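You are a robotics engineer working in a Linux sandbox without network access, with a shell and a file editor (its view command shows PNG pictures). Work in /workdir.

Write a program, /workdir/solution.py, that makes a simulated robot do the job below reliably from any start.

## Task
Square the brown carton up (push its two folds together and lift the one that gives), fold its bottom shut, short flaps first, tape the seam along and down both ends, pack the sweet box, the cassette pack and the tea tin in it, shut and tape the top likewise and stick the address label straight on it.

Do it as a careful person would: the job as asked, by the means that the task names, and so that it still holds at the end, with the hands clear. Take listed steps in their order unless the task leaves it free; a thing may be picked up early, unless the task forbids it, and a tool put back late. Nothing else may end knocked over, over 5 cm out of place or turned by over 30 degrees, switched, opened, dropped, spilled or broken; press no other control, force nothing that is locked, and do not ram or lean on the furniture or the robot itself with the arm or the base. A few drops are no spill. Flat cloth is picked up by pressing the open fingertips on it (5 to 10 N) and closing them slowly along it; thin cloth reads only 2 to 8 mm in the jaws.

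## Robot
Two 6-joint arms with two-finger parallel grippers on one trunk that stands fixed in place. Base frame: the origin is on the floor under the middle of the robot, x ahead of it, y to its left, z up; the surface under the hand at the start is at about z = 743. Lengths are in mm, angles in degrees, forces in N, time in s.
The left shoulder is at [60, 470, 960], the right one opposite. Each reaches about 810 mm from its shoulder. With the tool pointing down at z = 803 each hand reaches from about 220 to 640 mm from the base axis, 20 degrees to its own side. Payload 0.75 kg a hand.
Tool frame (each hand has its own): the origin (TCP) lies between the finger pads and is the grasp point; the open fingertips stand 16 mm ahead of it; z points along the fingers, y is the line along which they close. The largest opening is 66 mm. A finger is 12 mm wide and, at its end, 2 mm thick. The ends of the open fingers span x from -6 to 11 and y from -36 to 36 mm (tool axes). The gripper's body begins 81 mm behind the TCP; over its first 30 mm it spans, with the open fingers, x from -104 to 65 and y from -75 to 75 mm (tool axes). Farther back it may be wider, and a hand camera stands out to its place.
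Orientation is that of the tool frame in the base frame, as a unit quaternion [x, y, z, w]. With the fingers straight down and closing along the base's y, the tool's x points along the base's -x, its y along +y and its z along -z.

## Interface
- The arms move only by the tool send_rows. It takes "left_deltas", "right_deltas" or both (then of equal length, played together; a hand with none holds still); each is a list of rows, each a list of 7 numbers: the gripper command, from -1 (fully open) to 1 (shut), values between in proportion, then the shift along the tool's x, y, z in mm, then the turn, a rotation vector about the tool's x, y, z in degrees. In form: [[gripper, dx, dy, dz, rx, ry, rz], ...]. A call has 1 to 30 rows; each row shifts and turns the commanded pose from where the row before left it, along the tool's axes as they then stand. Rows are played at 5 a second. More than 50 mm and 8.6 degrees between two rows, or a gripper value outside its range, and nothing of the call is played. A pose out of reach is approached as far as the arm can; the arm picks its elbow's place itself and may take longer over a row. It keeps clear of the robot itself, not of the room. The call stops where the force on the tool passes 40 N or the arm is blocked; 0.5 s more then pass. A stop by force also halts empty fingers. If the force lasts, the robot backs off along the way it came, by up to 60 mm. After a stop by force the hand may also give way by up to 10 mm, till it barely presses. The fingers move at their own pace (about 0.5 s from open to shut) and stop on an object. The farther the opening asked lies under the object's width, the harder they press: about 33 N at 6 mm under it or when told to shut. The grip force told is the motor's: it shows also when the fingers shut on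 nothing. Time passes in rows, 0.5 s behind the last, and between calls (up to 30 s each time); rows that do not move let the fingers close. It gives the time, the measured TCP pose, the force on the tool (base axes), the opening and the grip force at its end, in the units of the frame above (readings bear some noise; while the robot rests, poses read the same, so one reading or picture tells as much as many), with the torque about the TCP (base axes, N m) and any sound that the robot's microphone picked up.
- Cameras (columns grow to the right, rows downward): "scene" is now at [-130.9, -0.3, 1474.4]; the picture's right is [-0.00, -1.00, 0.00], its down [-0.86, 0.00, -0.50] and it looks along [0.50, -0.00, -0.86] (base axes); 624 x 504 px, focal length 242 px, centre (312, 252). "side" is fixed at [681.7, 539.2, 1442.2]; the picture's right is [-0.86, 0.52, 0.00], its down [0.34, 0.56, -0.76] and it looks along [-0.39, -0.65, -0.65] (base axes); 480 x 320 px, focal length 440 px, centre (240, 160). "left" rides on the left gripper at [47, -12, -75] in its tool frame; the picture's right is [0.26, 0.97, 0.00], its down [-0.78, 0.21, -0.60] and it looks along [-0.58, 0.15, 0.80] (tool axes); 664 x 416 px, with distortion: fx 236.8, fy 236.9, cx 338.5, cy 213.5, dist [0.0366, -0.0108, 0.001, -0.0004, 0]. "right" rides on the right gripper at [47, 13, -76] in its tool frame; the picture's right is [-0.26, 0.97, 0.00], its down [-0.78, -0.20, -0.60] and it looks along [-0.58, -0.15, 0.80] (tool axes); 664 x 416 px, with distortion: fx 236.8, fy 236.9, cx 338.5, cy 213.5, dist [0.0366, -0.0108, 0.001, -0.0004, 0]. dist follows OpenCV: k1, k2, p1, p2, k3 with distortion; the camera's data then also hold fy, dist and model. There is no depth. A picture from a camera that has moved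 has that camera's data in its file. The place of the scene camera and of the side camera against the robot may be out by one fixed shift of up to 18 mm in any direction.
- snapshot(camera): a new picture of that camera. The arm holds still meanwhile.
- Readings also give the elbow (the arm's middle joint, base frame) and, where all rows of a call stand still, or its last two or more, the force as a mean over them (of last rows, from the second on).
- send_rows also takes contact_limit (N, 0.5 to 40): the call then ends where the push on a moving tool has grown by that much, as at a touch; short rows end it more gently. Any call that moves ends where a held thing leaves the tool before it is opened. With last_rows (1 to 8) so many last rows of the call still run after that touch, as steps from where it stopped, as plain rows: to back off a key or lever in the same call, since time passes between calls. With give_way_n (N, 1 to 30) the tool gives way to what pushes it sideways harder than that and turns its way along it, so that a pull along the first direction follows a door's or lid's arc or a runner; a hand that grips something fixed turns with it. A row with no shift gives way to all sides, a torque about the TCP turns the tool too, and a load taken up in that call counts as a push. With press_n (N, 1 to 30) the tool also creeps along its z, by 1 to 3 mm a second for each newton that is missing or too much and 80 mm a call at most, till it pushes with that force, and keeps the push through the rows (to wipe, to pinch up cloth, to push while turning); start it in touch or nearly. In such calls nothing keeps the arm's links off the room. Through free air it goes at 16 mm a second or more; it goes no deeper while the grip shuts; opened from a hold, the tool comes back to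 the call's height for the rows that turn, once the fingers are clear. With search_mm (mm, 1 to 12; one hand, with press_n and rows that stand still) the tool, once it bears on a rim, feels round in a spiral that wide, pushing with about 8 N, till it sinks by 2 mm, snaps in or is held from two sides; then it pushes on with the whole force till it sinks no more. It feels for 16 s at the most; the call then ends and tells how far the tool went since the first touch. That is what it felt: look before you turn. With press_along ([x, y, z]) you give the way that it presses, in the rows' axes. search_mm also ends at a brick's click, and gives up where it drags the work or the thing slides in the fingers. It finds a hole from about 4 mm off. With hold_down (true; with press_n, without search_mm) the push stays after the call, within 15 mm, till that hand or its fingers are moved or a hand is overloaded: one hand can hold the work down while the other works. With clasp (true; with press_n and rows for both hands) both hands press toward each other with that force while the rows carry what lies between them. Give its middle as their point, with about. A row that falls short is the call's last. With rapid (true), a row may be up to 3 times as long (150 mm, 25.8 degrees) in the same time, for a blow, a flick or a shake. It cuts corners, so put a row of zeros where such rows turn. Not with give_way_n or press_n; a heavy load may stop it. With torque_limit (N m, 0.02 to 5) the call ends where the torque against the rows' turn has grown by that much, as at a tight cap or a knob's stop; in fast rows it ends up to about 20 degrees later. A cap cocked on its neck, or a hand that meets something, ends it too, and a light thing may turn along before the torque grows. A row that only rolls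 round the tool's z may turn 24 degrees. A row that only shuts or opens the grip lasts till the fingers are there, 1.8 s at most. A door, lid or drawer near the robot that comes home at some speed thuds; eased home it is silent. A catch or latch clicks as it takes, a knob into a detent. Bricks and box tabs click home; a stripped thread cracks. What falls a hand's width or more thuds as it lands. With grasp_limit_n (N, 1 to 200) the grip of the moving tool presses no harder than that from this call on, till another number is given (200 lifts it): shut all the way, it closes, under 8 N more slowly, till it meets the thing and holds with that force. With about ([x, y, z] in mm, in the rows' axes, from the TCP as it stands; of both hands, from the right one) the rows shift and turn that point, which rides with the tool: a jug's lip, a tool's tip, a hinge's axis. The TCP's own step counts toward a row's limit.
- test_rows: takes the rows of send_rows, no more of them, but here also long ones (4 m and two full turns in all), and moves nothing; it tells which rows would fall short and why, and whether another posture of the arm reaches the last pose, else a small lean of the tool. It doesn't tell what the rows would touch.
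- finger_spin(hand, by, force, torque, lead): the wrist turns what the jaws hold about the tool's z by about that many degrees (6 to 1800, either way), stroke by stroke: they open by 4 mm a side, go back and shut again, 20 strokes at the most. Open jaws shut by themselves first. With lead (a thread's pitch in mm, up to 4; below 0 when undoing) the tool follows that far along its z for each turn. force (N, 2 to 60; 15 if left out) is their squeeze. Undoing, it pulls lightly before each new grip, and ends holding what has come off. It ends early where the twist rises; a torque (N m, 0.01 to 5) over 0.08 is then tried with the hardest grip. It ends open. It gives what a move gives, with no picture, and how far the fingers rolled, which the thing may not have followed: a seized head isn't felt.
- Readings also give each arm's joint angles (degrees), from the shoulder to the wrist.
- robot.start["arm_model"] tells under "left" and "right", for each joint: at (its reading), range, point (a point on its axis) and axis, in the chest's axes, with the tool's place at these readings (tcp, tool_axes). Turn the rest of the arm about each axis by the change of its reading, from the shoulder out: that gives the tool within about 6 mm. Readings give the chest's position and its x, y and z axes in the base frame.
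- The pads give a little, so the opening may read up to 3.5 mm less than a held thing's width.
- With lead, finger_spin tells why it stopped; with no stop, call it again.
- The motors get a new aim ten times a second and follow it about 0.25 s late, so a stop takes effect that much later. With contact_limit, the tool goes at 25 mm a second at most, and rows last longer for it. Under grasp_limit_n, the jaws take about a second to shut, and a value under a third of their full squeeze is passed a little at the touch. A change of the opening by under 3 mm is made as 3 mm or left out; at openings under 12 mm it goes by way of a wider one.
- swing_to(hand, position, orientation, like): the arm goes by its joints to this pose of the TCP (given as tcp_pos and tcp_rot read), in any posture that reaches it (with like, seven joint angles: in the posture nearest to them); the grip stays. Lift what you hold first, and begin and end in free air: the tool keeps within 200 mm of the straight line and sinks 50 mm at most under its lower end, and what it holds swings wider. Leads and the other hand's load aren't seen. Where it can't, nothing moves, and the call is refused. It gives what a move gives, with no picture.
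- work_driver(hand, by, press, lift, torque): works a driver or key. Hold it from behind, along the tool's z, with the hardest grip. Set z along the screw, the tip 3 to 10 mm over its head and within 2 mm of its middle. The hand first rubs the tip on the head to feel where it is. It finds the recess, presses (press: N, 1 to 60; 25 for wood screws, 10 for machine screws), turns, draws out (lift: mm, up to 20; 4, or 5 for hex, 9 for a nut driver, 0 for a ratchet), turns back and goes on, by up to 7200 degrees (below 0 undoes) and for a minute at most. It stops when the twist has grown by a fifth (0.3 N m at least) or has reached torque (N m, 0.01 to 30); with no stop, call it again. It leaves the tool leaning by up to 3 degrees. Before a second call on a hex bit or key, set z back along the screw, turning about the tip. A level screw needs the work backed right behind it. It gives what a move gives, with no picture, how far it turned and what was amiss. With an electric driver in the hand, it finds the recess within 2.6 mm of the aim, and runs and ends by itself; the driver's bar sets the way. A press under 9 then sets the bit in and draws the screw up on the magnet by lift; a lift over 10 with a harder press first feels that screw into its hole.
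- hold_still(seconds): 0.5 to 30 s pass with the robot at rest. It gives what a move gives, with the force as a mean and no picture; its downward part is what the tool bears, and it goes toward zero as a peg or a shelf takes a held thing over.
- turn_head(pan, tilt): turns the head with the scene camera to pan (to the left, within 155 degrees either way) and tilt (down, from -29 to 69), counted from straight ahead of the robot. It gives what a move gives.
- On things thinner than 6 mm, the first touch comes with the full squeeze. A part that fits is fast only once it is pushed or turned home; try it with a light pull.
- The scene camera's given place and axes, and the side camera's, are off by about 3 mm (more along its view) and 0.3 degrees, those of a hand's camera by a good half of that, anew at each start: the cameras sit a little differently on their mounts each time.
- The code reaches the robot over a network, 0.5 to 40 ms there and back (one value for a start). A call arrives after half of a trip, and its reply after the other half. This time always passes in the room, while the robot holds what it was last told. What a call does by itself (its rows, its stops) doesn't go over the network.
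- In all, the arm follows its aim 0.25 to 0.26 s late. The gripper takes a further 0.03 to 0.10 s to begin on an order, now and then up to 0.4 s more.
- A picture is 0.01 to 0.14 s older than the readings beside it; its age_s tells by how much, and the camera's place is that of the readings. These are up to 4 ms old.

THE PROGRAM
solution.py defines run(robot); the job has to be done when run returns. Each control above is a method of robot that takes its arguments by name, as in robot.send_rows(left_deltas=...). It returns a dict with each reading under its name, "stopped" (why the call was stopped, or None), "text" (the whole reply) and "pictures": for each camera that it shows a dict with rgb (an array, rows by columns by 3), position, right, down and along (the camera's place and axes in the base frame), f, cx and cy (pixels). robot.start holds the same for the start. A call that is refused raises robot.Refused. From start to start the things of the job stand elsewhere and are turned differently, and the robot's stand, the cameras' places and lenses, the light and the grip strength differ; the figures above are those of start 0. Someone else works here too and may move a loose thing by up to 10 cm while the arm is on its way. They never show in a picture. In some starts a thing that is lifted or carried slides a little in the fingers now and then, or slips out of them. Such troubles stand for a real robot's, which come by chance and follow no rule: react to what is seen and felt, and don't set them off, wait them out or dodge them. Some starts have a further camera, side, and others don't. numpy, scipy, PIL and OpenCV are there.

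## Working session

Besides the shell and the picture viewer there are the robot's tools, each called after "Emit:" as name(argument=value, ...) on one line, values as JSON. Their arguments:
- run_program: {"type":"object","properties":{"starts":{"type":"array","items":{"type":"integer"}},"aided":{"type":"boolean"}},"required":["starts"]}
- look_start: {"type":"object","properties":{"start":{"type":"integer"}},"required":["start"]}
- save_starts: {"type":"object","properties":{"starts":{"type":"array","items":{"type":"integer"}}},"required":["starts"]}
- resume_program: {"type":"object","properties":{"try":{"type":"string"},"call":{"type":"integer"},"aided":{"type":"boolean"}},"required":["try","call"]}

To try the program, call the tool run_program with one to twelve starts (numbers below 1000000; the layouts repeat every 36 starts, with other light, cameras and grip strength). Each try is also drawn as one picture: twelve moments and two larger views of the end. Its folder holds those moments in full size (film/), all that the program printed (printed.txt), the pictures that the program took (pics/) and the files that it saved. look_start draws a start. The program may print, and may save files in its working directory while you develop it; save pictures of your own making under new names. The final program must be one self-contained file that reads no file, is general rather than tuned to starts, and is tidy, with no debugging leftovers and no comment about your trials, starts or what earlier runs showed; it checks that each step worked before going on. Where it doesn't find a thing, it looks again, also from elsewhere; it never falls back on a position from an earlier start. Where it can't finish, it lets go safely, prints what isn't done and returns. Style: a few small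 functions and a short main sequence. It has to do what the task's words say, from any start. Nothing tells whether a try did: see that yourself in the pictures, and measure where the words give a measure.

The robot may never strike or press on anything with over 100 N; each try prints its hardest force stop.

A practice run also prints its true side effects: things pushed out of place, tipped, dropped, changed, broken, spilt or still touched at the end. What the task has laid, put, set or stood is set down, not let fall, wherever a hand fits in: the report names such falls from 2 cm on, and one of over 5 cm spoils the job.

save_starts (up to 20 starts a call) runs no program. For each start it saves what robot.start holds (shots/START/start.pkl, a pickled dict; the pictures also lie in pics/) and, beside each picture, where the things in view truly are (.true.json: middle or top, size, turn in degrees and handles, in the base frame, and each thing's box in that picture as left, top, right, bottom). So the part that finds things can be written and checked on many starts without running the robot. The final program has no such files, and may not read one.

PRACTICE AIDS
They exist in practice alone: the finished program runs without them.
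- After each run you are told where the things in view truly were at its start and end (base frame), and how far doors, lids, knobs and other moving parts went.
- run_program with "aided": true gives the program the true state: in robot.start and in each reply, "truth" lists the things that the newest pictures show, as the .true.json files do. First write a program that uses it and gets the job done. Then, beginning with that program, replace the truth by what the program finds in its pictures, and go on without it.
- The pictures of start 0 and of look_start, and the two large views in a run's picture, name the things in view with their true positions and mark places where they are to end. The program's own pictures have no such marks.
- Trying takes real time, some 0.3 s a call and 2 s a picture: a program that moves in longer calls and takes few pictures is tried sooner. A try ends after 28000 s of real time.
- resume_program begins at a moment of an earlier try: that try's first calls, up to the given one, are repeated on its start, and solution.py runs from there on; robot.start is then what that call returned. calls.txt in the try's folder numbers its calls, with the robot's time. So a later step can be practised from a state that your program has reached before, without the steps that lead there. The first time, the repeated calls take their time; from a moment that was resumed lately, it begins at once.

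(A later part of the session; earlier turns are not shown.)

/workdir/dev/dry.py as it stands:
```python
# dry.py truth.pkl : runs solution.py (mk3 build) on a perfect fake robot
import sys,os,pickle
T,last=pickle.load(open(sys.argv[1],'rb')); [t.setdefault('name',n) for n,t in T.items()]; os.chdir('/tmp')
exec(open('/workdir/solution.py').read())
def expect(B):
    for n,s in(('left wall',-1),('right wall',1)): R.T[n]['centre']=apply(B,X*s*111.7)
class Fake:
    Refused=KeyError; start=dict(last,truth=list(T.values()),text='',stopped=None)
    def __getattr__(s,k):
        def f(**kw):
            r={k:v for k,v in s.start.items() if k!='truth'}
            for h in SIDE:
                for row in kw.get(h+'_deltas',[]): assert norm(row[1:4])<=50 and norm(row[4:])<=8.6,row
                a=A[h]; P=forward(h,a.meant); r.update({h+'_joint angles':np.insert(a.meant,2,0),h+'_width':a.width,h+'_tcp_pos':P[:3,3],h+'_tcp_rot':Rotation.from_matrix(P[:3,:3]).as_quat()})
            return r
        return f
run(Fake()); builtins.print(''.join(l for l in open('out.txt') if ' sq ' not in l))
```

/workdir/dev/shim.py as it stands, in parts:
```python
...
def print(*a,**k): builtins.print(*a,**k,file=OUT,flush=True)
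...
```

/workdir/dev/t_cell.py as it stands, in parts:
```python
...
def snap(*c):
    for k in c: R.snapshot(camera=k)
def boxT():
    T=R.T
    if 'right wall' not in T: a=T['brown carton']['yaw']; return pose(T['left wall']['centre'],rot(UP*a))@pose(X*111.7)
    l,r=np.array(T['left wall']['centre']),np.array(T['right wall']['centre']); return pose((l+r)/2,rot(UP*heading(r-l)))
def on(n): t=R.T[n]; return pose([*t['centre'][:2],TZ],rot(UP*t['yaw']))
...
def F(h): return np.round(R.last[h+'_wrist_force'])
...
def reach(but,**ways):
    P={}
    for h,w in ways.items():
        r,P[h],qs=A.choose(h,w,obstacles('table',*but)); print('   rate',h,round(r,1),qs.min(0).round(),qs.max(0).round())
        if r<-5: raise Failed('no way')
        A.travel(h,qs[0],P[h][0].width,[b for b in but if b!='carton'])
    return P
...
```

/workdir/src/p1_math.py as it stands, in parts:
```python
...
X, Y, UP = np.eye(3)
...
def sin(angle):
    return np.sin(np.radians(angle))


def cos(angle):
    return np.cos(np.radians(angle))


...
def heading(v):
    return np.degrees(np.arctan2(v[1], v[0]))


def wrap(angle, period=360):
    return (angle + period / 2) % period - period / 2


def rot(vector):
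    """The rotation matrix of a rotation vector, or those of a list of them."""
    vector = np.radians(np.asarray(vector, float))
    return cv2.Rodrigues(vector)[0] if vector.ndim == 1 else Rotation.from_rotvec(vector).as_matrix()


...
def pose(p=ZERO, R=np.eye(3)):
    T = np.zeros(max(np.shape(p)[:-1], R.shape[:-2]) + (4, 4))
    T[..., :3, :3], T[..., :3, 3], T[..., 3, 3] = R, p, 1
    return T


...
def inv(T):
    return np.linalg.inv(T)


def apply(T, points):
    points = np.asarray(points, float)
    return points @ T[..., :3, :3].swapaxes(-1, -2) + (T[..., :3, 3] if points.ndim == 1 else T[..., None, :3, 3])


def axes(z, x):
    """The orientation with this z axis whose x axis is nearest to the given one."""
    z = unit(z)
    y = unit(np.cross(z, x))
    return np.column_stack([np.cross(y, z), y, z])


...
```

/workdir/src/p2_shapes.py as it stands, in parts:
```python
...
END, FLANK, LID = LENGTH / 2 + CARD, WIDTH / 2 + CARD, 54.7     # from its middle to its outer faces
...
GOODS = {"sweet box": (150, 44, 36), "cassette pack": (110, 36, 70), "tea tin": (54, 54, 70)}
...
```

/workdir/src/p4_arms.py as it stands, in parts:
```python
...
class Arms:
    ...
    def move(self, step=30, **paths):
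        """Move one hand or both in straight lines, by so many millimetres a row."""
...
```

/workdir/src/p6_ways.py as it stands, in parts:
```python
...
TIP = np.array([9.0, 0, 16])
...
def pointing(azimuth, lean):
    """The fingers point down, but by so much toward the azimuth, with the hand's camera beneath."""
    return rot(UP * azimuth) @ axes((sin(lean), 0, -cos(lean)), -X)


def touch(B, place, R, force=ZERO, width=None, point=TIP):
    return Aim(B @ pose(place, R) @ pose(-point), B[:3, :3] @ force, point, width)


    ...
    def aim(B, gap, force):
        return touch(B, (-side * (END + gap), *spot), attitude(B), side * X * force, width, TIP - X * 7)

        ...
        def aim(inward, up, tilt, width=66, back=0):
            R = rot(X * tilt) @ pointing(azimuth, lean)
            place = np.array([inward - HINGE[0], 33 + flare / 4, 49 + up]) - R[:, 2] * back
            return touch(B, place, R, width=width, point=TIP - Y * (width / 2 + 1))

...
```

```bash
cd /workdir && cat dev/e_sq_ok.py; echo ------; cat dev/e_pack_ok.py; echo -----; cat dev/e_top.py; echo ----; cat dev/ba.py
```

```text
def main(b):
    b.quiet=True
    b.snap('scene'); T=b.T; st(b)
    z=743
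    def fr():
        global u,v,w,f
        c=np.array([*T['brown carton']['centre'][:2],z]); C=rot('z',T['brown carton']['yaw'])
        u,v,w=C.T; f=lambda *a:c+C@a
    def tl(p,t,g=1): R=frame(sind(t)*u-cosd(t)*w,x=-v); return p-R@[2,-2,16],R,g
    def tr(p,t,g=-1): R=frame(-sind(t)*u-cosd(t)*w,x=-v); return p-R@[2,-33,12],R,g
    fr(); lt,rt,zl,zr=23,17,1.5,5.5
    b.both([tl(f(-123,0,60),lt),tl(f(-123,0,25),lt)],[tr(f(274,0,60),rt),tr(f(274,0,30),rt)],learn=True)
    b.both([tl(f(-123,0,zl),lt),tl(f(-110,0,zl),lt)],[tr(f(274,0,zr),rt),tr(f(260,0,zr),rt)],step=8)
    for F in(14,18,22,26,30):
        b.push={'left':u*F,'right':-u*F}
        b.both([tl(f(-105,0,zl),lt)]*3,[tr(f(261,0,zr),rt)]*3,step=8)
        b.both([tl(f(-105,0,zl),t) for t in(23,23,20,18,20,23,26,29,26,23)],[tr(f(261,0,zr+14),rt)],step=8); st(b,F)
        if T['left wall']['now']>4: break
    def arc(a,t):
        d=unit([220+150*cosd(a),0,150*sind(a)]); F=np.interp(a,[8,25,50],[22,13,6])*(d[0]*u+d[2]*w)
        b.push={'left':F*[1,1,0],'right':-F}
        b.both([tl(f(-107,0,zl),np.interp(a,[10,95],[23,49]))],[tr(f(112+150*cosd(a),0,150*sind(a)),t)],step=12)
        print(a,b.F('left'),b.F('right'),end=''); st(b)
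    for a,t in[(15,17),(25,16),(45,14),(65,12),(85,10)]: arc(a,t)
    b.snap('side','right')
    b.push['right']=-u*2-w*8
    b.go('right',*tr(f(112+150*cosd(85),0,163),-2),step=4,turn=3); st(b)
    b.push['left']=u*0; b.by('left',-u*100+w*60); st(b)
    b.snap('side','right')
    P=lambda a,h=0:tr(f(112+150*cosd(min(a,120)),0,16+150*sind(a)+h),-5)
    b.via('right',[P(a) for a in np.linspace(90,120,4)],step=10); print(T['left wall']['now'])
    b.push['right']=-w*3; b.via('right',[P(a) for a in np.linspace(120,172,6)],step=12)
    b.r.hold_still(seconds=8)
    print(T['left wall']['now'],b.F('right')); b.snap('side')
    b.push['right']=w*0; b.go('right',*P(118,60),step=10); print('free',T['left wall']['now'])
    b.snap('scene')
------
def carry(P,paths=slide_paths):
    W=reach(['carton'],**{h:paths(P,h) for h in SIDE})
    A.move(12,**{h:W[h][:4] for h in W}); sf('clasp'); n=len(W['left'])//2
    A.move(25,**{h:W[h][4:n] for h in W}); snap('side'); A.move(25,**{h:W[h][n:-3] for h in W}); sf('down'); A.move(12,**{h:W[h][-3:] for h in W}); expect(P[-1]); snap('scene'); sf('free')
def main():
    snap('scene','side'); r=A['right']
    Bx=lambda x,y,a,z=LID:pose((x,y,TZ+z),rot(UP*a))
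    #_paths(B,h) for h in SIDE})
    # for h in W}); sf(60); A.move(12,**{h:W[h][6:-2] for h in W}); sf(120); snap('side'); A.wait(2); A.move(15,**{h:W[h][-2:] for h in W}); sf('flared'); snap('side')
    A.travel('right',np.array([-10,-35,125,0,70,0.]))
    for n in GOODS:
        B=boxT(); l=PACKING[n][3]; O=on(n); best=(-99,)
        for az in(0,180):
            g=goods_grip(n,az,l if az==0 else -1.3*l); p=A.choose('left',[pack_path(B,n,g)],obstacles('table','carton',*GOODS))
            k=A.choose('left',[[Aim(O@turn(UP*a)@g,width=66)] for a in range(0,360,180 if l==0 else 30)],obstacles('table',n))
            if min(p[0],k[0])>best[0]: best=(min(p[0],k[0]),g,p,k)
        _,g,p,k=best; q=k[2][0]; print(n,best[0])
        A.travel('left',shifted('left',q,UP*70),66); A.swing('left',[shifted('left',q,UP*35),q],12); print('w',A.grip('left',GOODS[n][1]-6),R.last['left_grip_force'])
        A['left'].load=Load(np.c_[apply(inv(g),(CORNERS+UP)*GOODS[n]/2),[3]*8],1,ZERO,ZERO)
        A.swing('left',[shifted('left',q,UP*90)],20); A.travel('left',p[2][0],but=[n]); print(F('left')); A.move(12,left=p[1]); snap('side'); sf('in'); print(apply(inv(boxT()),R.T[n]['centre']))
        A.grip('left',GOODS[n][1]+8); A['left'].load=NO_LOAD; A.move(20,left=p[1][::-1]); snap('left'); sf('out'); print(apply(inv(boxT()),R.T[n]['centre']))
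    shut(61)
def shut(fl):
    snap('scene'); B=boxT(); W=reach(['carton',*GOODS],**{h:shut_paths(B,h,fl) for h in SIDE})
    for a,b in((0,3),(3,5),(5,6),(6,10),(10,13),(13,15),(15,17)):
        A.move(10,**{h:W[h][a:b] for h in W}); snap('side'); sf(b)
    W=reach(['carton',*GOODS],left=fold_paths(B,fl)); A.move(12,left=W['left'][:5]); snap('side'); sf('fold'); A.move(12,left=W['left'][5:]); A.wait(2); snap('side'); sf('folded')
    A.move(15,**{h:[A[h].aim,raised(A[h].aim,80)] for h in SIDE}); snap('side'); sf('free')
-----
def carry(P,paths=slide_paths):
    W=reach(['carton',*GOODS],**{h:paths(P,h) for h in SIDE})
    A.move(12,**{h:W[h][:4] for h in W}); A.move(20,**{h:W[h][4:-3] for h in W}); sf('down'); A.move(12,**{h:W[h][-3:] for h in W}); expect(P[-1]); snap('scene'); sf('free')
def shut(fl):
    snap('scene'); B=boxT(); W=reach(['carton',*GOODS],**{h:shut_paths(B,h,fl) for h in SIDE})
    for a,b in((0,5),(5,10),(10,13),(13,17)):
        A.move(10,**{h:W[h][a:b] for h in W}); sf(b)
    B=boxT(); W=reach(['carton',*GOODS],left=hold_paths(B,fl)); A.move(12,left=W['left'][:4]); snap('side'); sf('fold'); A.move(12,left=W['left'][4:]); snap('side'); sf('folded')
    A.move(15,right=[A['right'].aim,raised(A['right'].aim,80)]); sf('free')
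def tape():
    n='red tape gun'; r=A['right']; O=on(n); k,q=A.rate('right',[Aim(O@GUN_GRIP,width=66)],obstacles('table',n)); q=q[0]; print('gun',k,q)
    A.travel('right',shifted('right',q,UP*70),66); A.swing('right',[shifted('right',q,UP*35),q],10); print('w',A.grip('right',0))
    r.load=Load(np.c_[apply(inv(GUN_GRIP),GUN_BALLS[:,:3]),GUN_BALLS[:,3]],5,apply(inv(GUN_GRIP),(20,0,29)),GUN_GRIP[2,:3])
    A.swing('right',[shifted('right',q,UP*50),shifted('right',q,UP*110)],12); snap('scene')
    hold=lambda:inv(gunin()[0]) if r.opening>10 else GUN_GRIP
    B=boxT(); g=hold(); k,qs=A.rate('right',tape_path(B,g),TRUNK); print('tape',k); A.travel('right',qs[0],but=[n]); rs('near'); g=hold()
    def go(step,L): A.move(step,right=[rolling(B,g,*l) for l in L]); rs(L[-1][:3],0)
    go(5,FIRST_END[:3]); go(4,FIRST_END[3:6]); go(6,FIRST_END[6:]); A.move(12,left=aside_path(B)); go(7,SEAM[:1]); go(6,SEAM[1:])
    o=0
    for u,*l in LAST_END: go(4,[(u+o,*l)]); o+=.7*(inv(B)@r.tool-inv(B)@r.aim)[0,3]
    snap('side'); go(5,CUT[:2]); go(10,CUT[2:]); snap('scene'); g=hold()
    k,q=A.rate('right',[O@g],obstacles('table',n)); q=q[0]; A.travel('right',shifted('right',q,UP*60),but=[n]); A.swing('right',[shifted('right',q,UP*30),q],10); A.grip('right',66); r.load=NO_LOAD; A.swing('right',[shifted('right',q,UP*80)],15)
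    A.move(15,left=[A['left'].aim,raised(A['left'].aim,80)]); A.travel('left',np.array([30,-25,115,0,70,0.])); snap('side'); sf()
def main():
    snap('scene','side')
    carry([boxT(),pose((410,-110,TZ+LID),rot(UP*-40))]); shut(61); tape()
----
import sys,pickle
for f in('p1_math','p2_shapes','p3_vision'): exec(open(f'src/{f}.py').read())
np.set_printoptions(precision=2,suppress=True,linewidth=200)
def mkview(c):
    r=c['rep']; return View(c['cam'],c,{h:np.delete(r[h+'_joint angles'],2) for h in SIDE},{h:r[h+'_width'] for h in SIDE})
def show(view,state,parts,sc=1,crop=None,others=()):
    im=view.rgb.copy(); m=view.clear(state); im[(m==0)&(cv2.dilate(m,np.ones((3,3),np.uint8))>0)]=(255,0,255)
    im=cv2.resize(im,None,fx=sc,fy=sc,interpolation=cv2.INTER_CUBIC)
    uv=view.project(state,stroke_ends(parts,*seen_strokes(view,state,parts,others)))
    for a,b in (uv+.5)*sc-.5: cv2.line(im,tuple(((a*.7+b*.3)*16).astype(int).tolist()),tuple(((a*.3+b*.7)*16).astype(int).tolist()),(0,255,0),1,cv2.LINE_AA,4)
    return im if crop is None else im[int(crop[1]*sc):int(crop[3]*sc),int(crop[0]*sc):int(crop[2]*sc)]
def on(s,n): return pose([*s[n][:2],s['table'][0]],rot(UP*s[n][2]))
def shape(s):
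    P=carton_parts(on(s,'carton')@pose(UP*(75+CARD),axes(Y,-X))@turn(Y*180),s['sq'][0],D=s['D'])
    for n,z in(('sweet box',(75,22,36)),('cassette pack',(55,18,70))): P.append(block(on(s,n),(-z[0],-z[1],0),z))
    f=s['F']; P.append(block(on(s,'label feeder'),(-f[0],f[1],0),(f[0],f[2],f[3])))
    P.append(block(on(s,'label feeder'),(-30,f[4],f[5]),(30,f[4]+90,f[5]+.1)))
    P.append(drum(on(s,'tea tin'),(0,0),27,0,70))
    g=s['G']; T=on(s,'red tape gun')
    P+=[drum(T,g[:2],g[2],g[13],g[3]),drum(T,g[:2],g[4],g[3],g[3]+.1),drum(T,g[5:7],g[7],g[13],g[8])]
    P.append(block(T@pose((-93,-17.5,29),rot(UP*g[9])),(g[10],-g[11],-g[12]),(g[14],g[11],g[12])))
    p=s['P']; P.append(block(np.eye(4),(p[0],-p[2],p[4]),(p[1],p[2],p[3])))
    return P
if __name__=='__main__':
  for run,dl,dr in(('runs/004_start11',[-.09,1.4,-1.5,-.64,1.87,-.42],[-1.58,-.47,.76,3.85,.75,-.8]),('runs/004_start23',[1.18,.23,-.49,-2.28,-.71,-.91],[.18,.38,.51,-1.59,-1.54,3.05]),('runs/004_start18',[1.72,.46,-.39,-3,-1.98,-.1],[-.41,.63,0,-.66,.58,-1.86])):
    L=pickle.load(open(run+'/log.pkl','rb')); T=L['pics'][-1]['T']
    V=[mkview(c) for i,c in enumerate(L['pics']) if c['cam'] in SIDE or i==0]
    A=lambda *a:np.array(a,float)
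    s={n:A(*T[n]['centre'][:2],T[n]['yaw']) for n in('sweet box','cassette pack','label feeder','tea tin','red tape gun','brown carton')}; s['carton']=s.pop('brown carton')
    sd={n:[.4,.4,.4] for n in s}
    s.update({'table':A(T['sweet box']['foot_top_z'][0]),'left':A(*dl),'right':A(*dr),'sq':A(2),'D':A(1,4,0,0),'F':A(60,-52,59,74,-83,75),'G':A(34,9,53,52,38,139,-47,14,54,0,-58,17,13,3,66),'P':A(-310,175,630,833,765)})
    sd.update({'table':[.3],'left':[3]*6,'right':[3]*6,'sq':[.2],'D':[2]*4,'F':[4]*6,'G':[8]*15,'P':[30]*5})
    for c in('left','right','scene'): s[c+' camera']=np.zeros(6); sd[c+' camera']=[2,2,2,.2,.2,.2] if c in SIDE else [12,12,12,.3,.3,.3]
    try: s.update(pickle.load(open('dev/dims.pkl','rb')))
    except Exception: pass
    pr={n:(s[n].copy(),sd[n]) for n in sd}
    fit_edges(V[:1],s,lambda s:shape(s)[:-5],{'scene camera':pr['scene camera']},reaches=(7,5,3,2))
    met=fit_edges(V,s,shape,pr,reaches=(10,8,8,5,4,3,2,2))
    print(run,met.mean()); [print('  ',n,s[n]) for n in sd if len(s[n])!=3]
    pickle.dump({n:s[n] for n in 'DFGP'},open('dev/dims.pkl','wb')); pickle.dump(s,open(run+'/state.pkl','wb'))
    if run.endswith('11'):
        P=shape(s); ims=[show(V[i],s,P) for i in(2,4,8,9,21,22,23,29)]; ims.append(cv2.resize(show(V[0],s,P),(664,416)))
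        cv2.imwrite('v/a.png',np.vstack([np.hstack(ims[k:k+3]) for k in(0,3,6)])[...,::-1])
```

```bash
cd /workdir
cp dev/e_4.py dev/e_tape_ok.py; ls runs/073*/pics | tail -12; RUN=$(ls -d runs/073*) ./last 3 0.8 9 | tail -12; ls start0/pics; python3 - <<'EOF'
import json
for t in json.load(open('/workdir/shots/11/pics/000_scene.true.json')): print(t)
EOF
```

```text
467_left.json
467_left.png
469_left.json
469_left.png
471_left.json
471_left.png
473_left.json
473_left.png
476_left.json
476_left.png
477_side.json
477_side.png
 ! 14 heard: snap, rip, snap
[-144 -40 90] 15 roller [-185 -9 26] yield -9 beta 22 side 6 tilt 92 grip [-57 -24 22] 39 [-1 1 -7] 23.9 [90, 90]
 rate left 11.6 [70 15 129 37 -33 -23] [70 15 129 37 -33 -23]
{name: address label, centre: [552.0, 307.0, 818.0], size: [60.0, 90.0, 0.0], yaw: -89.0, tilt: 0, foot_top_z: [817.0, 819.0]}
 rate left 11.5 [31 26 127 43 -47 72] [35 29 134 46 -43 74]
0.1
label [554.0, 307.0, 825.0] -88.0 0 [1.1 -14.7 39.4] [-9 3 13] [590.0, 308.0, 780.0]
label [552.0, 308.0, 826.0] -88.0 2 [1.3 -14.5 40.3] [3 -3 -5] [590.0, 308.0, 780.0]
label [550.0, 309.0, 836.0] -88.0 23 [1.5 -4 43.5] [4 -2 -5] [590.0, 308.0, 780.0]
label [546.0, 309.0, 869.0] -88.0 35 [1.5 3.7 43 ] [-1 0 -4] [590.0, 308.0, 780.0]
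cpu 0.651408629
(1593, 1209)
000_left.json
000_left.png
000_right.json
000_right.png
000_scene.json
000_scene.png
000_side.json
000_side.png
time_s
things
```

View /workdir/v/a.png

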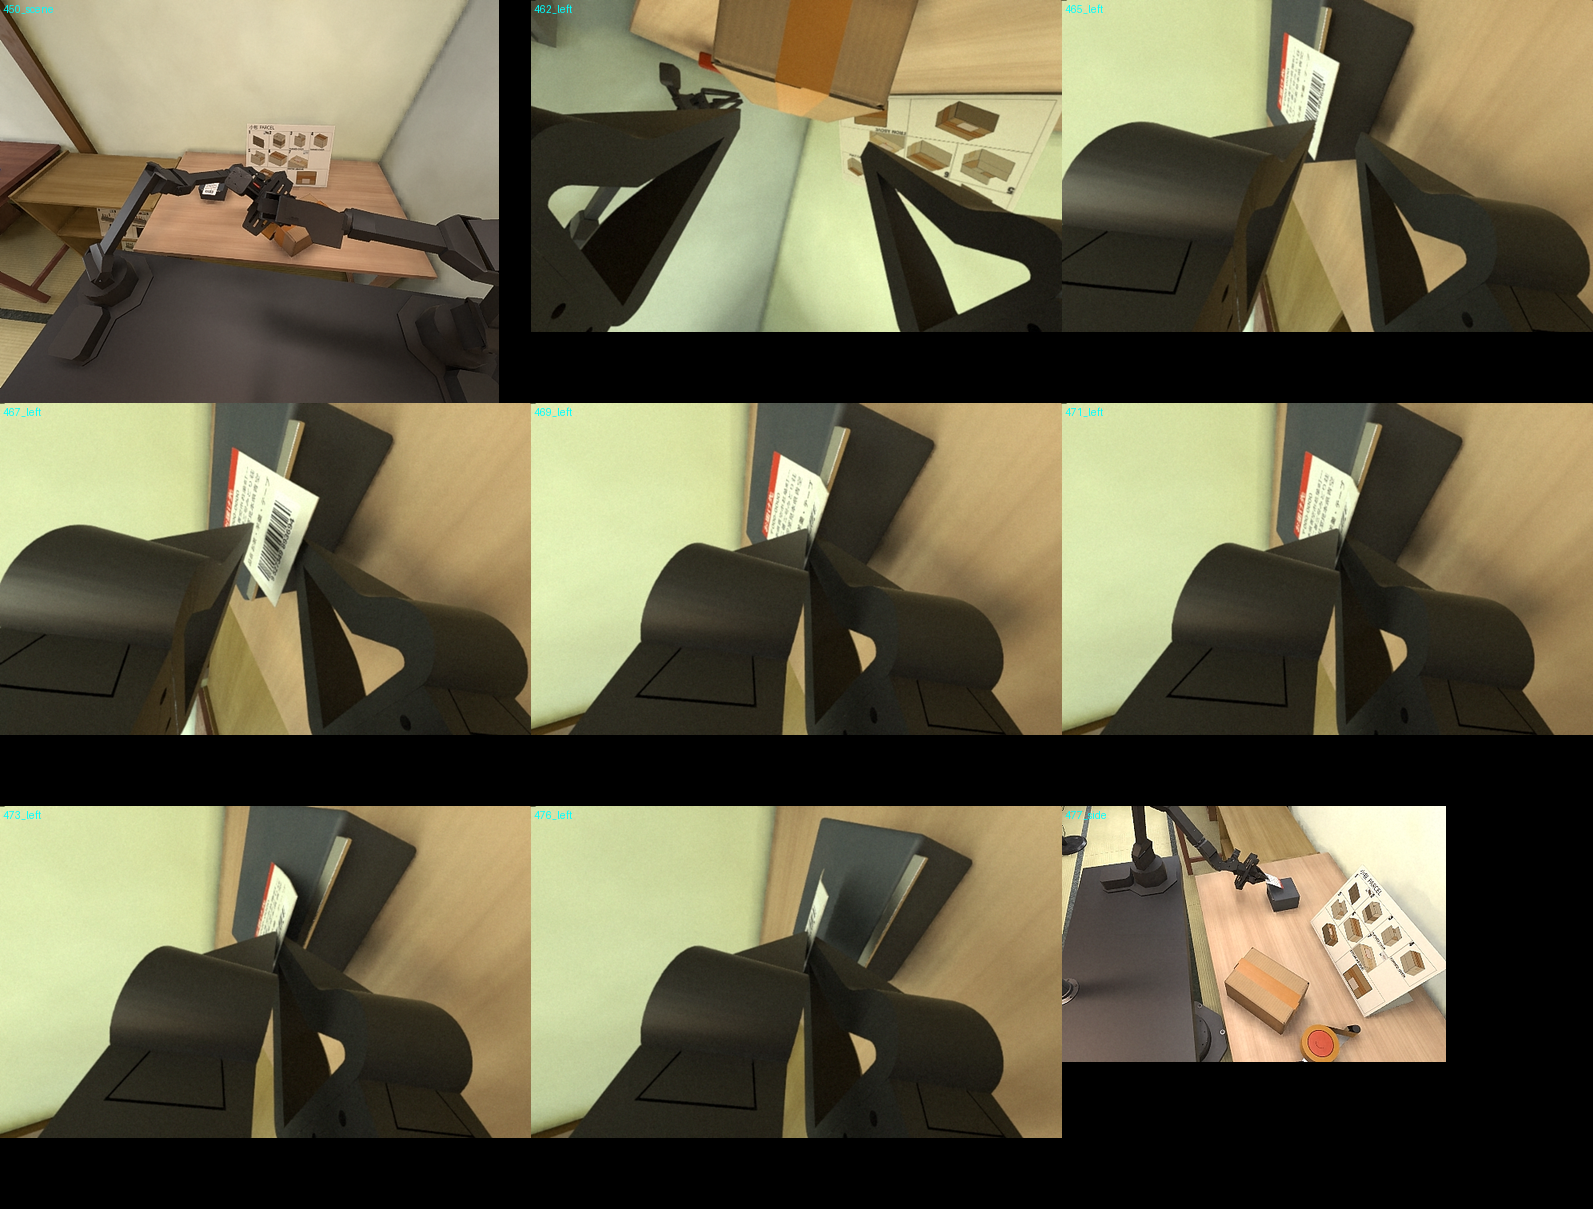

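```bash
cd /workdir && cat > dev/e_4.py <<'EOF'
def lb(tag=''):
    t=R.T['address label']; B=boxT(); print('label',tag,R.n,apply(inv(B),t['centre'])-UP*LID,round(wrap(t['yaw']-heading(B[:3,0]))),t.get('tilt'),t['foot_top_z'],F('left'),F('right'))
def main():
    snap('scene','side'); B=boxT(); A['left'].width=0
    L=B@pose((0,-36,LID),rot(UP*-90)); way=np.sign((A['left'].aim[:3,0])@on('label feeder')[:3,0]); print(way)
    Rl=axes((0,cos(30),-sin(30)),way*X)
    P=lambda w,*l:[touch(L,(0,y,z),Rl,width=w,point=TIP-7*X) for y,z in l]
    W=reach(['carton',*GOODS],left=[P(0,(-14,75),(-14,42),(-22,25),(-26,12),(-27,5))])['left']
    A.move(8,left=W[:2]); snap('side','left'); lb('touch'); A.move(6,left=W[2:]); snap('side','left'); lb('down')
    Q=lambda az,le,*l:[touch(L,(x,y,z),pointing(az,le),-UP*f,0) for x,y,z,f in l]
    ways=[(az,le) for le in(25,35) for az in(-90,-110,-130)]
    W=reach(['carton',*GOODS],right=[Q(az,le,(0,32,50,0),(0,32,8,0),(0,32,0,0),(0,32,0,8),(0,32,0,8)) for az,le in ways])['right']; A.move(8,right=W); snap('side'); lb('pressed')
    Rr=(inv(L)@W[0].T)[:3,:3]; Q=lambda *l:[touch(L,(x,y,z),Rr,-UP*f,0) for x,y,z,f in l]
    A.move(6,right=Q((0,0,0,8))); lb('mid')
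    A.move(3,left=P(14,(-27,11),(-27,11))); snap('left'); lb('open'); A.move(5,left=P(14,(-60,11))); snap('left','side'); lb('out'); A.move(15,left=P(14,(-110,40)))
    A.move(6,right=Q((0,-38,0,8),(0,-38,0,0),(0,-38,60,0))); snap('side','left','right'); lb('done')
EOF
./mk3 dev/e_4.py; timeout 100 python3 dev/dry.py $(ls runs/073*/truth.pkl)
```

```text
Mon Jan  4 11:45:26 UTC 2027
1.0
   rate left 10.9 [ 66.  36.  80.  69. -16. -10.] [ 67.  41.  86. 108. -15.  31.]
label touch 9 [-231.6  374.4   16.3] -39 35 [844.0, 894.0] [-1.  0. -4.] [ 3.  1. -2.]
label down 12 [-231.6  374.4   16.3] -39 35 [844.0, 894.0] [-1.  0. -4.] [ 3.  1. -2.]
   rate right 11.7 [  32.   27.   82.   25.   70. -110.] [  32.   31.   86.   26.   77. -107.]
label pressed 18 [-231.6  374.4   16.3] -39 35 [844.0, 894.0] [-1.  0. -4.] [ 3.  1. -2.]
label mid 19 [-231.6  374.4   16.3] -39 35 [844.0, 894.0] [-1.  0. -4.] [ 3.  1. -2.]
label open 21 [-231.6  374.4   16.3] -39 35 [844.0, 894.0] [-1.  0. -4.] [ 3.  1. -2.]
label out 24 [-231.6  374.4   16.3] -39 35 [844.0, 894.0] [-1.  0. -4.] [ 3.  1. -2.]
label done 29 [-231.6  374.4   16.3] -39 35 [844.0, 894.0] [-1.  0. -4.] [ 3.  1. -2.]
cpu 0.19448459
```

Emit:
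resume_program(try="073_start11", call=403, aided=true)

```text
start 11: the program ran to its end; ended at 830 s after 29 calls; force stops 0; side effects: none; picture: runs/074_start11/film.png
truly, at the start (base frame, mm): brown carton middle [380.0, 9.0, 745.0], turned -91.0 degrees; sweet box middle [442.0, 231.0, 761.0], turned -141.0 degrees; brown carton inside top [333.0, 9.0, 821.0], turned -91.0 degrees; cassette pack middle [306.0, 297.0, 778.0], turned -71.0 degrees; tea tin middle [585.0, 190.0, 778.0], turned 13.0 degrees; address label middle [552.0, 307.0, 818.0], turned -89.0 degrees; brown carton front bottom flap middle [289.0, 10.0, 745.0], turned to 0.0 degrees (shut 90.0, open 0.0); label feeder middle [590.0, 308.0, 780.0], turned -89.0 degrees; brown carton left bottom flap middle [293.0, 45.0, 751.0], turned to 0.0 degrees (shut 90.0, open 0.0); brown carton back bottom flap middle [287.0, -140.0, 754.0], turned to 0.0 degrees (shut 90.0, open 0.0); brown carton left wall middle [381.0, 44.0, 751.0], turned to 2.0 degrees (shut 90.0, open 0.0); brown carton back wall middle [378.0, -141.0, 754.0], turned to 178.0 degrees (shut 90.0, open 0.0); brown carton left top flap middle [468.0, 43.0, 751.0], turned to 0.0 degrees (shut 90.0, open 0.0); brown carton front top flap middle [472.0, 8.0, 745.0], turned to 0.0 degrees (shut 90.0, open 0.0); brown carton back top flap middle [470.0, -142.0, 754.0], turned to 0.0 degrees (shut 90.0, open 0.0)
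truly, at the end (base frame, mm): brown carton middle [451.0, -35.0, 798.0], turned -51.0 degrees; address label middle [368.0, -107.0, 854.0], turned -140.0 degrees; brown carton left top flap middle [348.0, -28.0, 847.0], turned to 89.9 degrees (shut 90.0, open 0.0); brown carton back top flap middle [366.0, -113.0, 851.0], turned to 90.2 degrees (shut 90.0, open 0.0); brown carton front top flap middle [421.0, -59.0, 851.0], turned to 90.2 degrees (shut 90.0, open 0.0); brown carton left wall middle [323.0, 1.0, 798.0], turned to 87.5 degrees (shut 90.0, open 0.0); brown carton right top flap middle [439.0, -144.0, 847.0], turned to 89.9 degrees (shut 90.0, open 0.0); brown carton back wall middle [336.0, -137.0, 798.0], turned to 92.5 degrees (shut 90.0, open 0.0); brown carton left bottom flap middle [348.0, -28.0, 748.0], turned to 89.7 degrees (shut 90.0, open 0.0); brown carton right wall middle [464.0, -173.0, 798.0], turned to 87.5 degrees (shut 90.0, open 0.0); red tape gun middle [506.0, -340.0, 772.0], turned 35.0 degrees; brown carton leaflet middle [788.0, -38.0, 876.0], turned -85.0 degrees
truly, parts that move: brown carton front bottom flap turns from 90 (shut) to 0 (open) degrees: 0 at the start, 0 to 0 on the way, 0 at the end; brown carton left bottom flap turns from 90 (shut) to 0 (open) degrees: 0 at the start, 0 to 89.7 on the way, 89.7 at the end; brown carton back bottom flap turns from 90 (shut) to 0 (open) degrees: 0 at the start, 0 to 90 on the way, 90 at the end; brown carton left wall turns from 90 (shut) to 0 (open) degrees: 2 at the start, 2 to 87.5 on the way, 87.5 at the end; brown carton back wall turns from 90 (shut) to 0 (open) degrees: 178 at the start, 92.5 to 178 on the way, 92.5 at the end; brown carton left top flap turns from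 90 (shut) to 0 (open) degrees: 0 at the start, 0 to 90 on the way, 89.9 at the end; brown carton front top flap turns from 90 (shut) to 0 (open) degrees: 0 at the start, 0 to 90.3 on the way, 90.2 at the end; brown carton back top flap turns from 90 (shut) to 0 (open) degrees: 0 at the start, 0 to 90.3 on the way, 90.2 at the end
```

```bash
cd /workdir && ./last 4 0.7 11
```

```text
runs/074_start11 432 829.7 s snapshot
1.0
 rate left 10.9 [66 36 80 69 -16 -10] [67 41 86 108 -15 31]
label touch 9 [8 -34.2 25.3] -90 35 [852.0, 903.0] [-0 -1 2] [-0 -1 2]
label down 12 [1.3 -32.9 8.3] -89 1 [853.0, 869.0] [0 1 3] [-0 0 2]
 rate right 11.7 [32 27 82 25 70 -110] [32 31 86 26 77 -107]
label pressed 18 [1.3 -32.9 7.3] -89 0 [852.0, 868.0] [2 -4 2] [2 -4 24]
label mid 19 [1.3 -32.9 7.3] -89 0 [852.0, 868.0] [-1 2 4] [9 -5 14]
label open 21 [0.7 -33.6 4.3] -89 0 [852.0, 862.0] [2 -3 -1] [6 -3 12]
label out 24 [-0.5 -33.4 1.3] -89 0 [852.0, 855.0] [3 -6 -1] [7 -3 12]
label done 29 [0.3 -33 1.3] -89 0 [852.0, 855.0] [3 -5 -2] [-0 -1 -3]
cpu 0.33030965
(1856, 873)
```

View /workdir/v/a.png

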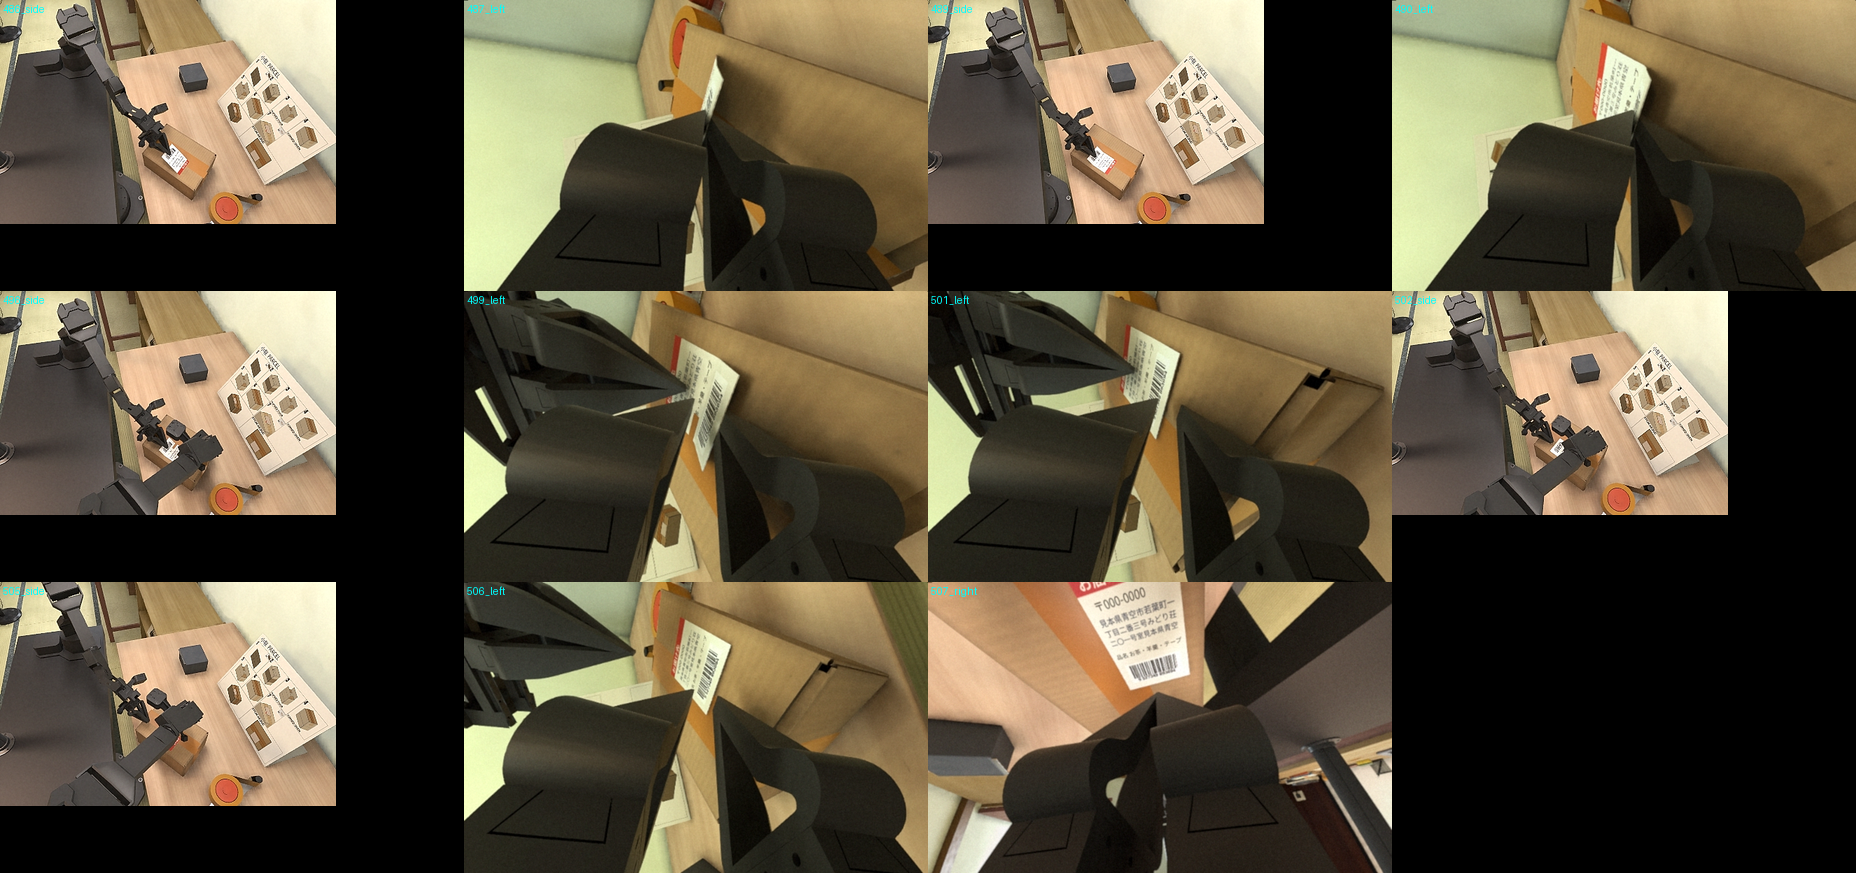

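```bash
cd /workdir && cp dev/e_4.py dev/e_label_ok.py && cat dev/top.py dev/lib0.py && timeout 200 python3 dev/top.py; ls v
```

```text
import json,glob,pickle,cv2,numpy as np
def proj(c,P):
    d=P-c['position']; x=d@c['right']/(d@c['along']); y=d@c['down']/(d@c['along'])
    return np.stack([c['cx']+c['f']*x,c['cy']+c['f']*y],-1)
ims=[]
for s in range(36):
    T={}
    for f in glob.glob(f'shots/{s}/pics/*.true.json'):
        for t in json.load(open(f))['things']: T[t['name']]=t
    d=pickle.load(open(f'shots/{s}/start.pkl','rb')); c=d['pictures']['scene']
    z=T['sweet box']['foot_top_z'][0]
    X,Y=np.meshgrid(np.arange(1000,50,-5.),np.arange(600,-1000,-5.),indexing='ij')
    uv=proj(c,np.stack([X,Y,X*0+z],-1)).astype(np.float32)
    im=cv2.remap(c['rgb'],uv[...,0],uv[...,1],cv2.INTER_LINEAR)
    for y in(470,-470): cv2.circle(im,(int((600-y)/5),int((1000-60)/5)),int(600/5),(0,255,0),1)
    cv2.putText(im,str(s),(3,14),0,.5,(0,0,255),2)
    ims.append(im); print(s,c['position'],c['f'],d['head pan, tilt'],end=' | ')
W=np.vstack([np.hstack(ims[i*6:i*6+6]) for i in range(6)])
cv2.imwrite('v/a.png',W[...,::-1])
import numpy as np, pickle, time
from scipy.spatial.transform import Rotation as Rot
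np.set_printoptions(precision=1, suppress=True, linewidth=170)
def unit(v):
    v=np.asarray(v,float); return v/np.linalg.norm(v)
def frame(z,x=None,y=None):
    z=unit(z)
    if x is not None:
        x=np.asarray(x,float); x=unit(x-z*(x@z)); y=np.cross(z,x)
    else:
        y=np.asarray(y,float); y=unit(y-z*(y@z)); x=np.cross(y,z)
    return np.column_stack([x,y,z])
class Bot:
    def __init__(s,robot):
        s.r=robot; s.last=robot.start; s.cmd={}; s.g={}
        for h in('left','right'):
            s.cmd[h]=s.pose(h); s.g[h]=-1 if s.last[h+'_width']>60 else 1
    def pose(s,h):
        return np.array(s.last[h+'_tcp_pos']),Rot.from_quat(s.last[h+'_tcp_rot']).as_matrix()
    def rows(s,h,p,R,g,n):
        p0,R0=s.cmd[h]; rv=Rot.from_matrix(R0.T@R).as_rotvec(); out=[]
        for i in range(n):
            Ri=R0@Rot.from_rotvec(rv*i/n).as_matrix()
            out.append([float(g)]+list(map(float,Ri.T@(p-p0)/n))+list(map(float,np.degrees(rv/n))))
        return out
    def go(s,h,p=None,R=None,g=None,step=35,turn=7,**kw):
        p0,R0=s.cmd[h]; p=p0 if p is None else np.array(p,float); R=R0 if R is None else R
        if g is not None: s.g[h]=g
        n=max(1,int(np.ceil(max(np.linalg.norm(p-p0)/step,np.degrees(Rot.from_matrix(R0.T@R).magnitude())/turn))))
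        rows=s.rows(h,p,R,s.g[h],n)
        for i in range(0,n,30):
            s.last=s.r.send_rows(**{h+'_deltas':rows[i:i+30]},**kw)
        s.cmd[h]=(p,R); pm,Rm=s.pose(h)
        print(h,'t',s.last['t'],'cmd',p,'err',pm-p,np.degrees(Rot.from_matrix(Rm@R.T).as_rotvec()),'F',s.last[h+'_wrist_force'],'q',s.last[h+'_joint angles'],s.last['stopped'],list(s.last.get('pictures',{})))
CAMP={'left':np.array([47,-12,-75.]),'right':np.array([47,13,-76.])}
CAMA={'left':unit([-.58,.15,.8]),'right':unit([-.58,-.15,.8])}
def truth(rep): return {t['name']:t for t in rep.get('truth',[])} if isinstance(rep.get('truth'),list) else rep.get('truth')
0 [-1.3090e+02 -3.0000e-01  1.4744e+03] 241.8 [-0.2, 59.7] | 1 [-130.6    2.9 1474.7] 272.5 [2.2, 59.4] | 2 [-1.1100e+02 -8.0000e-01  1.4995e+03] 234.0 [-0.5, 43.0] | 3 [-114.6  -16.3 1496. ] 258.1 [-10.0, 45.2] | 4 [-129.8   -6.4 1475.7] 315.0 [-4.8, 58.7] | 5 [-128.3   11.5 1477.7] 237.3 [8.4, 57.2] | 6 [-133.4  -19.3 1474.4] 279.5 [-14.7, 59.6] | 7 [-117.9   -2.1 1489.1] 289.7 [-1.3, 49.5] | 8 [-111.7  -24.9 1504. ] 234.5 [-14.6, 40.4] | 9 [-132.2  -18.9 1475.3] 315.3 [-14.2, 59.0] | 10 [-118.1  -11.2 1489.8] 269.9 [-7.1, 49.1] | 11 [-116.3   13.9 1492.8] 260.5 [8.8, 47.2] | 12 [-1.1300e+02  9.0000e-01  1.4963e+03] 314.7 [0.5, 45.0] | 13 [-125.5  -22.4 1483.3] 312.3 [-15.4, 53.3] | 14 [-128.5  -11.9 1477.6] 234.9 [-8.6, 57.3] | 15 [-127.7  -27.7 1482.7] 232.4 [-19.3, 53.7] | 16 [-123.5  -20.1 1484.9] 301.4 [-13.6, 52.3] | 17 [-119.7   -8.2 1487.2] 292.2 [-5.4, 50.8] | 18 [-119.3   12.1 1488.3] 275.3 [7.8, 50.0] | 19 [-120.4   26.  1490.9] 268.0 [16.7, 48.4] | 20 [-129.1  -14.9 1477.6] 279.1 [-10.8, 57.3] | 21 [-1.3080e+02  1.2000e+00  1.4744e+03] 297.2 [0.9, 59.7] | 22 [-116.9  -10.7 1491.4] 323.4 [-6.8, 48.0] | 23 [-118.4  -10.9 1489.4]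 278.3 [-7.0, 49.4] | 24 [-112.7  -11.  1497.8] 264.9 [-6.7, 44.1] | 25 [-122.5   21.3 1486.4] 287.8 [14.1, 51.3] | 26 [-115.4   -4.4 1492.7] 321.7 [-2.7, 47.2] | 27 [-117.6  -23.  1493.7] 261.2 [-14.4, 46.6] | 28 [-118.6   15.3 1489.8] 242.8 [9.8, 49.0] | 29 [-127.6  -11.1 1478.4] 284.8 [-7.9, 56.7] | 30 [-114.2   -8.4 1495. ] 236.1 [-5.2, 45.8] | 31 [-114.7  -25.4 1499. ] 258.9 [-15.4, 43.4] | 32 [-119.9   17.1 1488.6] 320.3 [11.1, 49.8] | 33 [-116.3   10.9 1492.3] 254.2 [6.8, 47.5] | 34 [-123.    -6.3 1482.9] 315.4 [-4.3, 53.6] | 35 [-117.2  -23.7 1494.5] 253.1 [-14.8, 46.1] | a.png
b.png
m.png
s0.png
```

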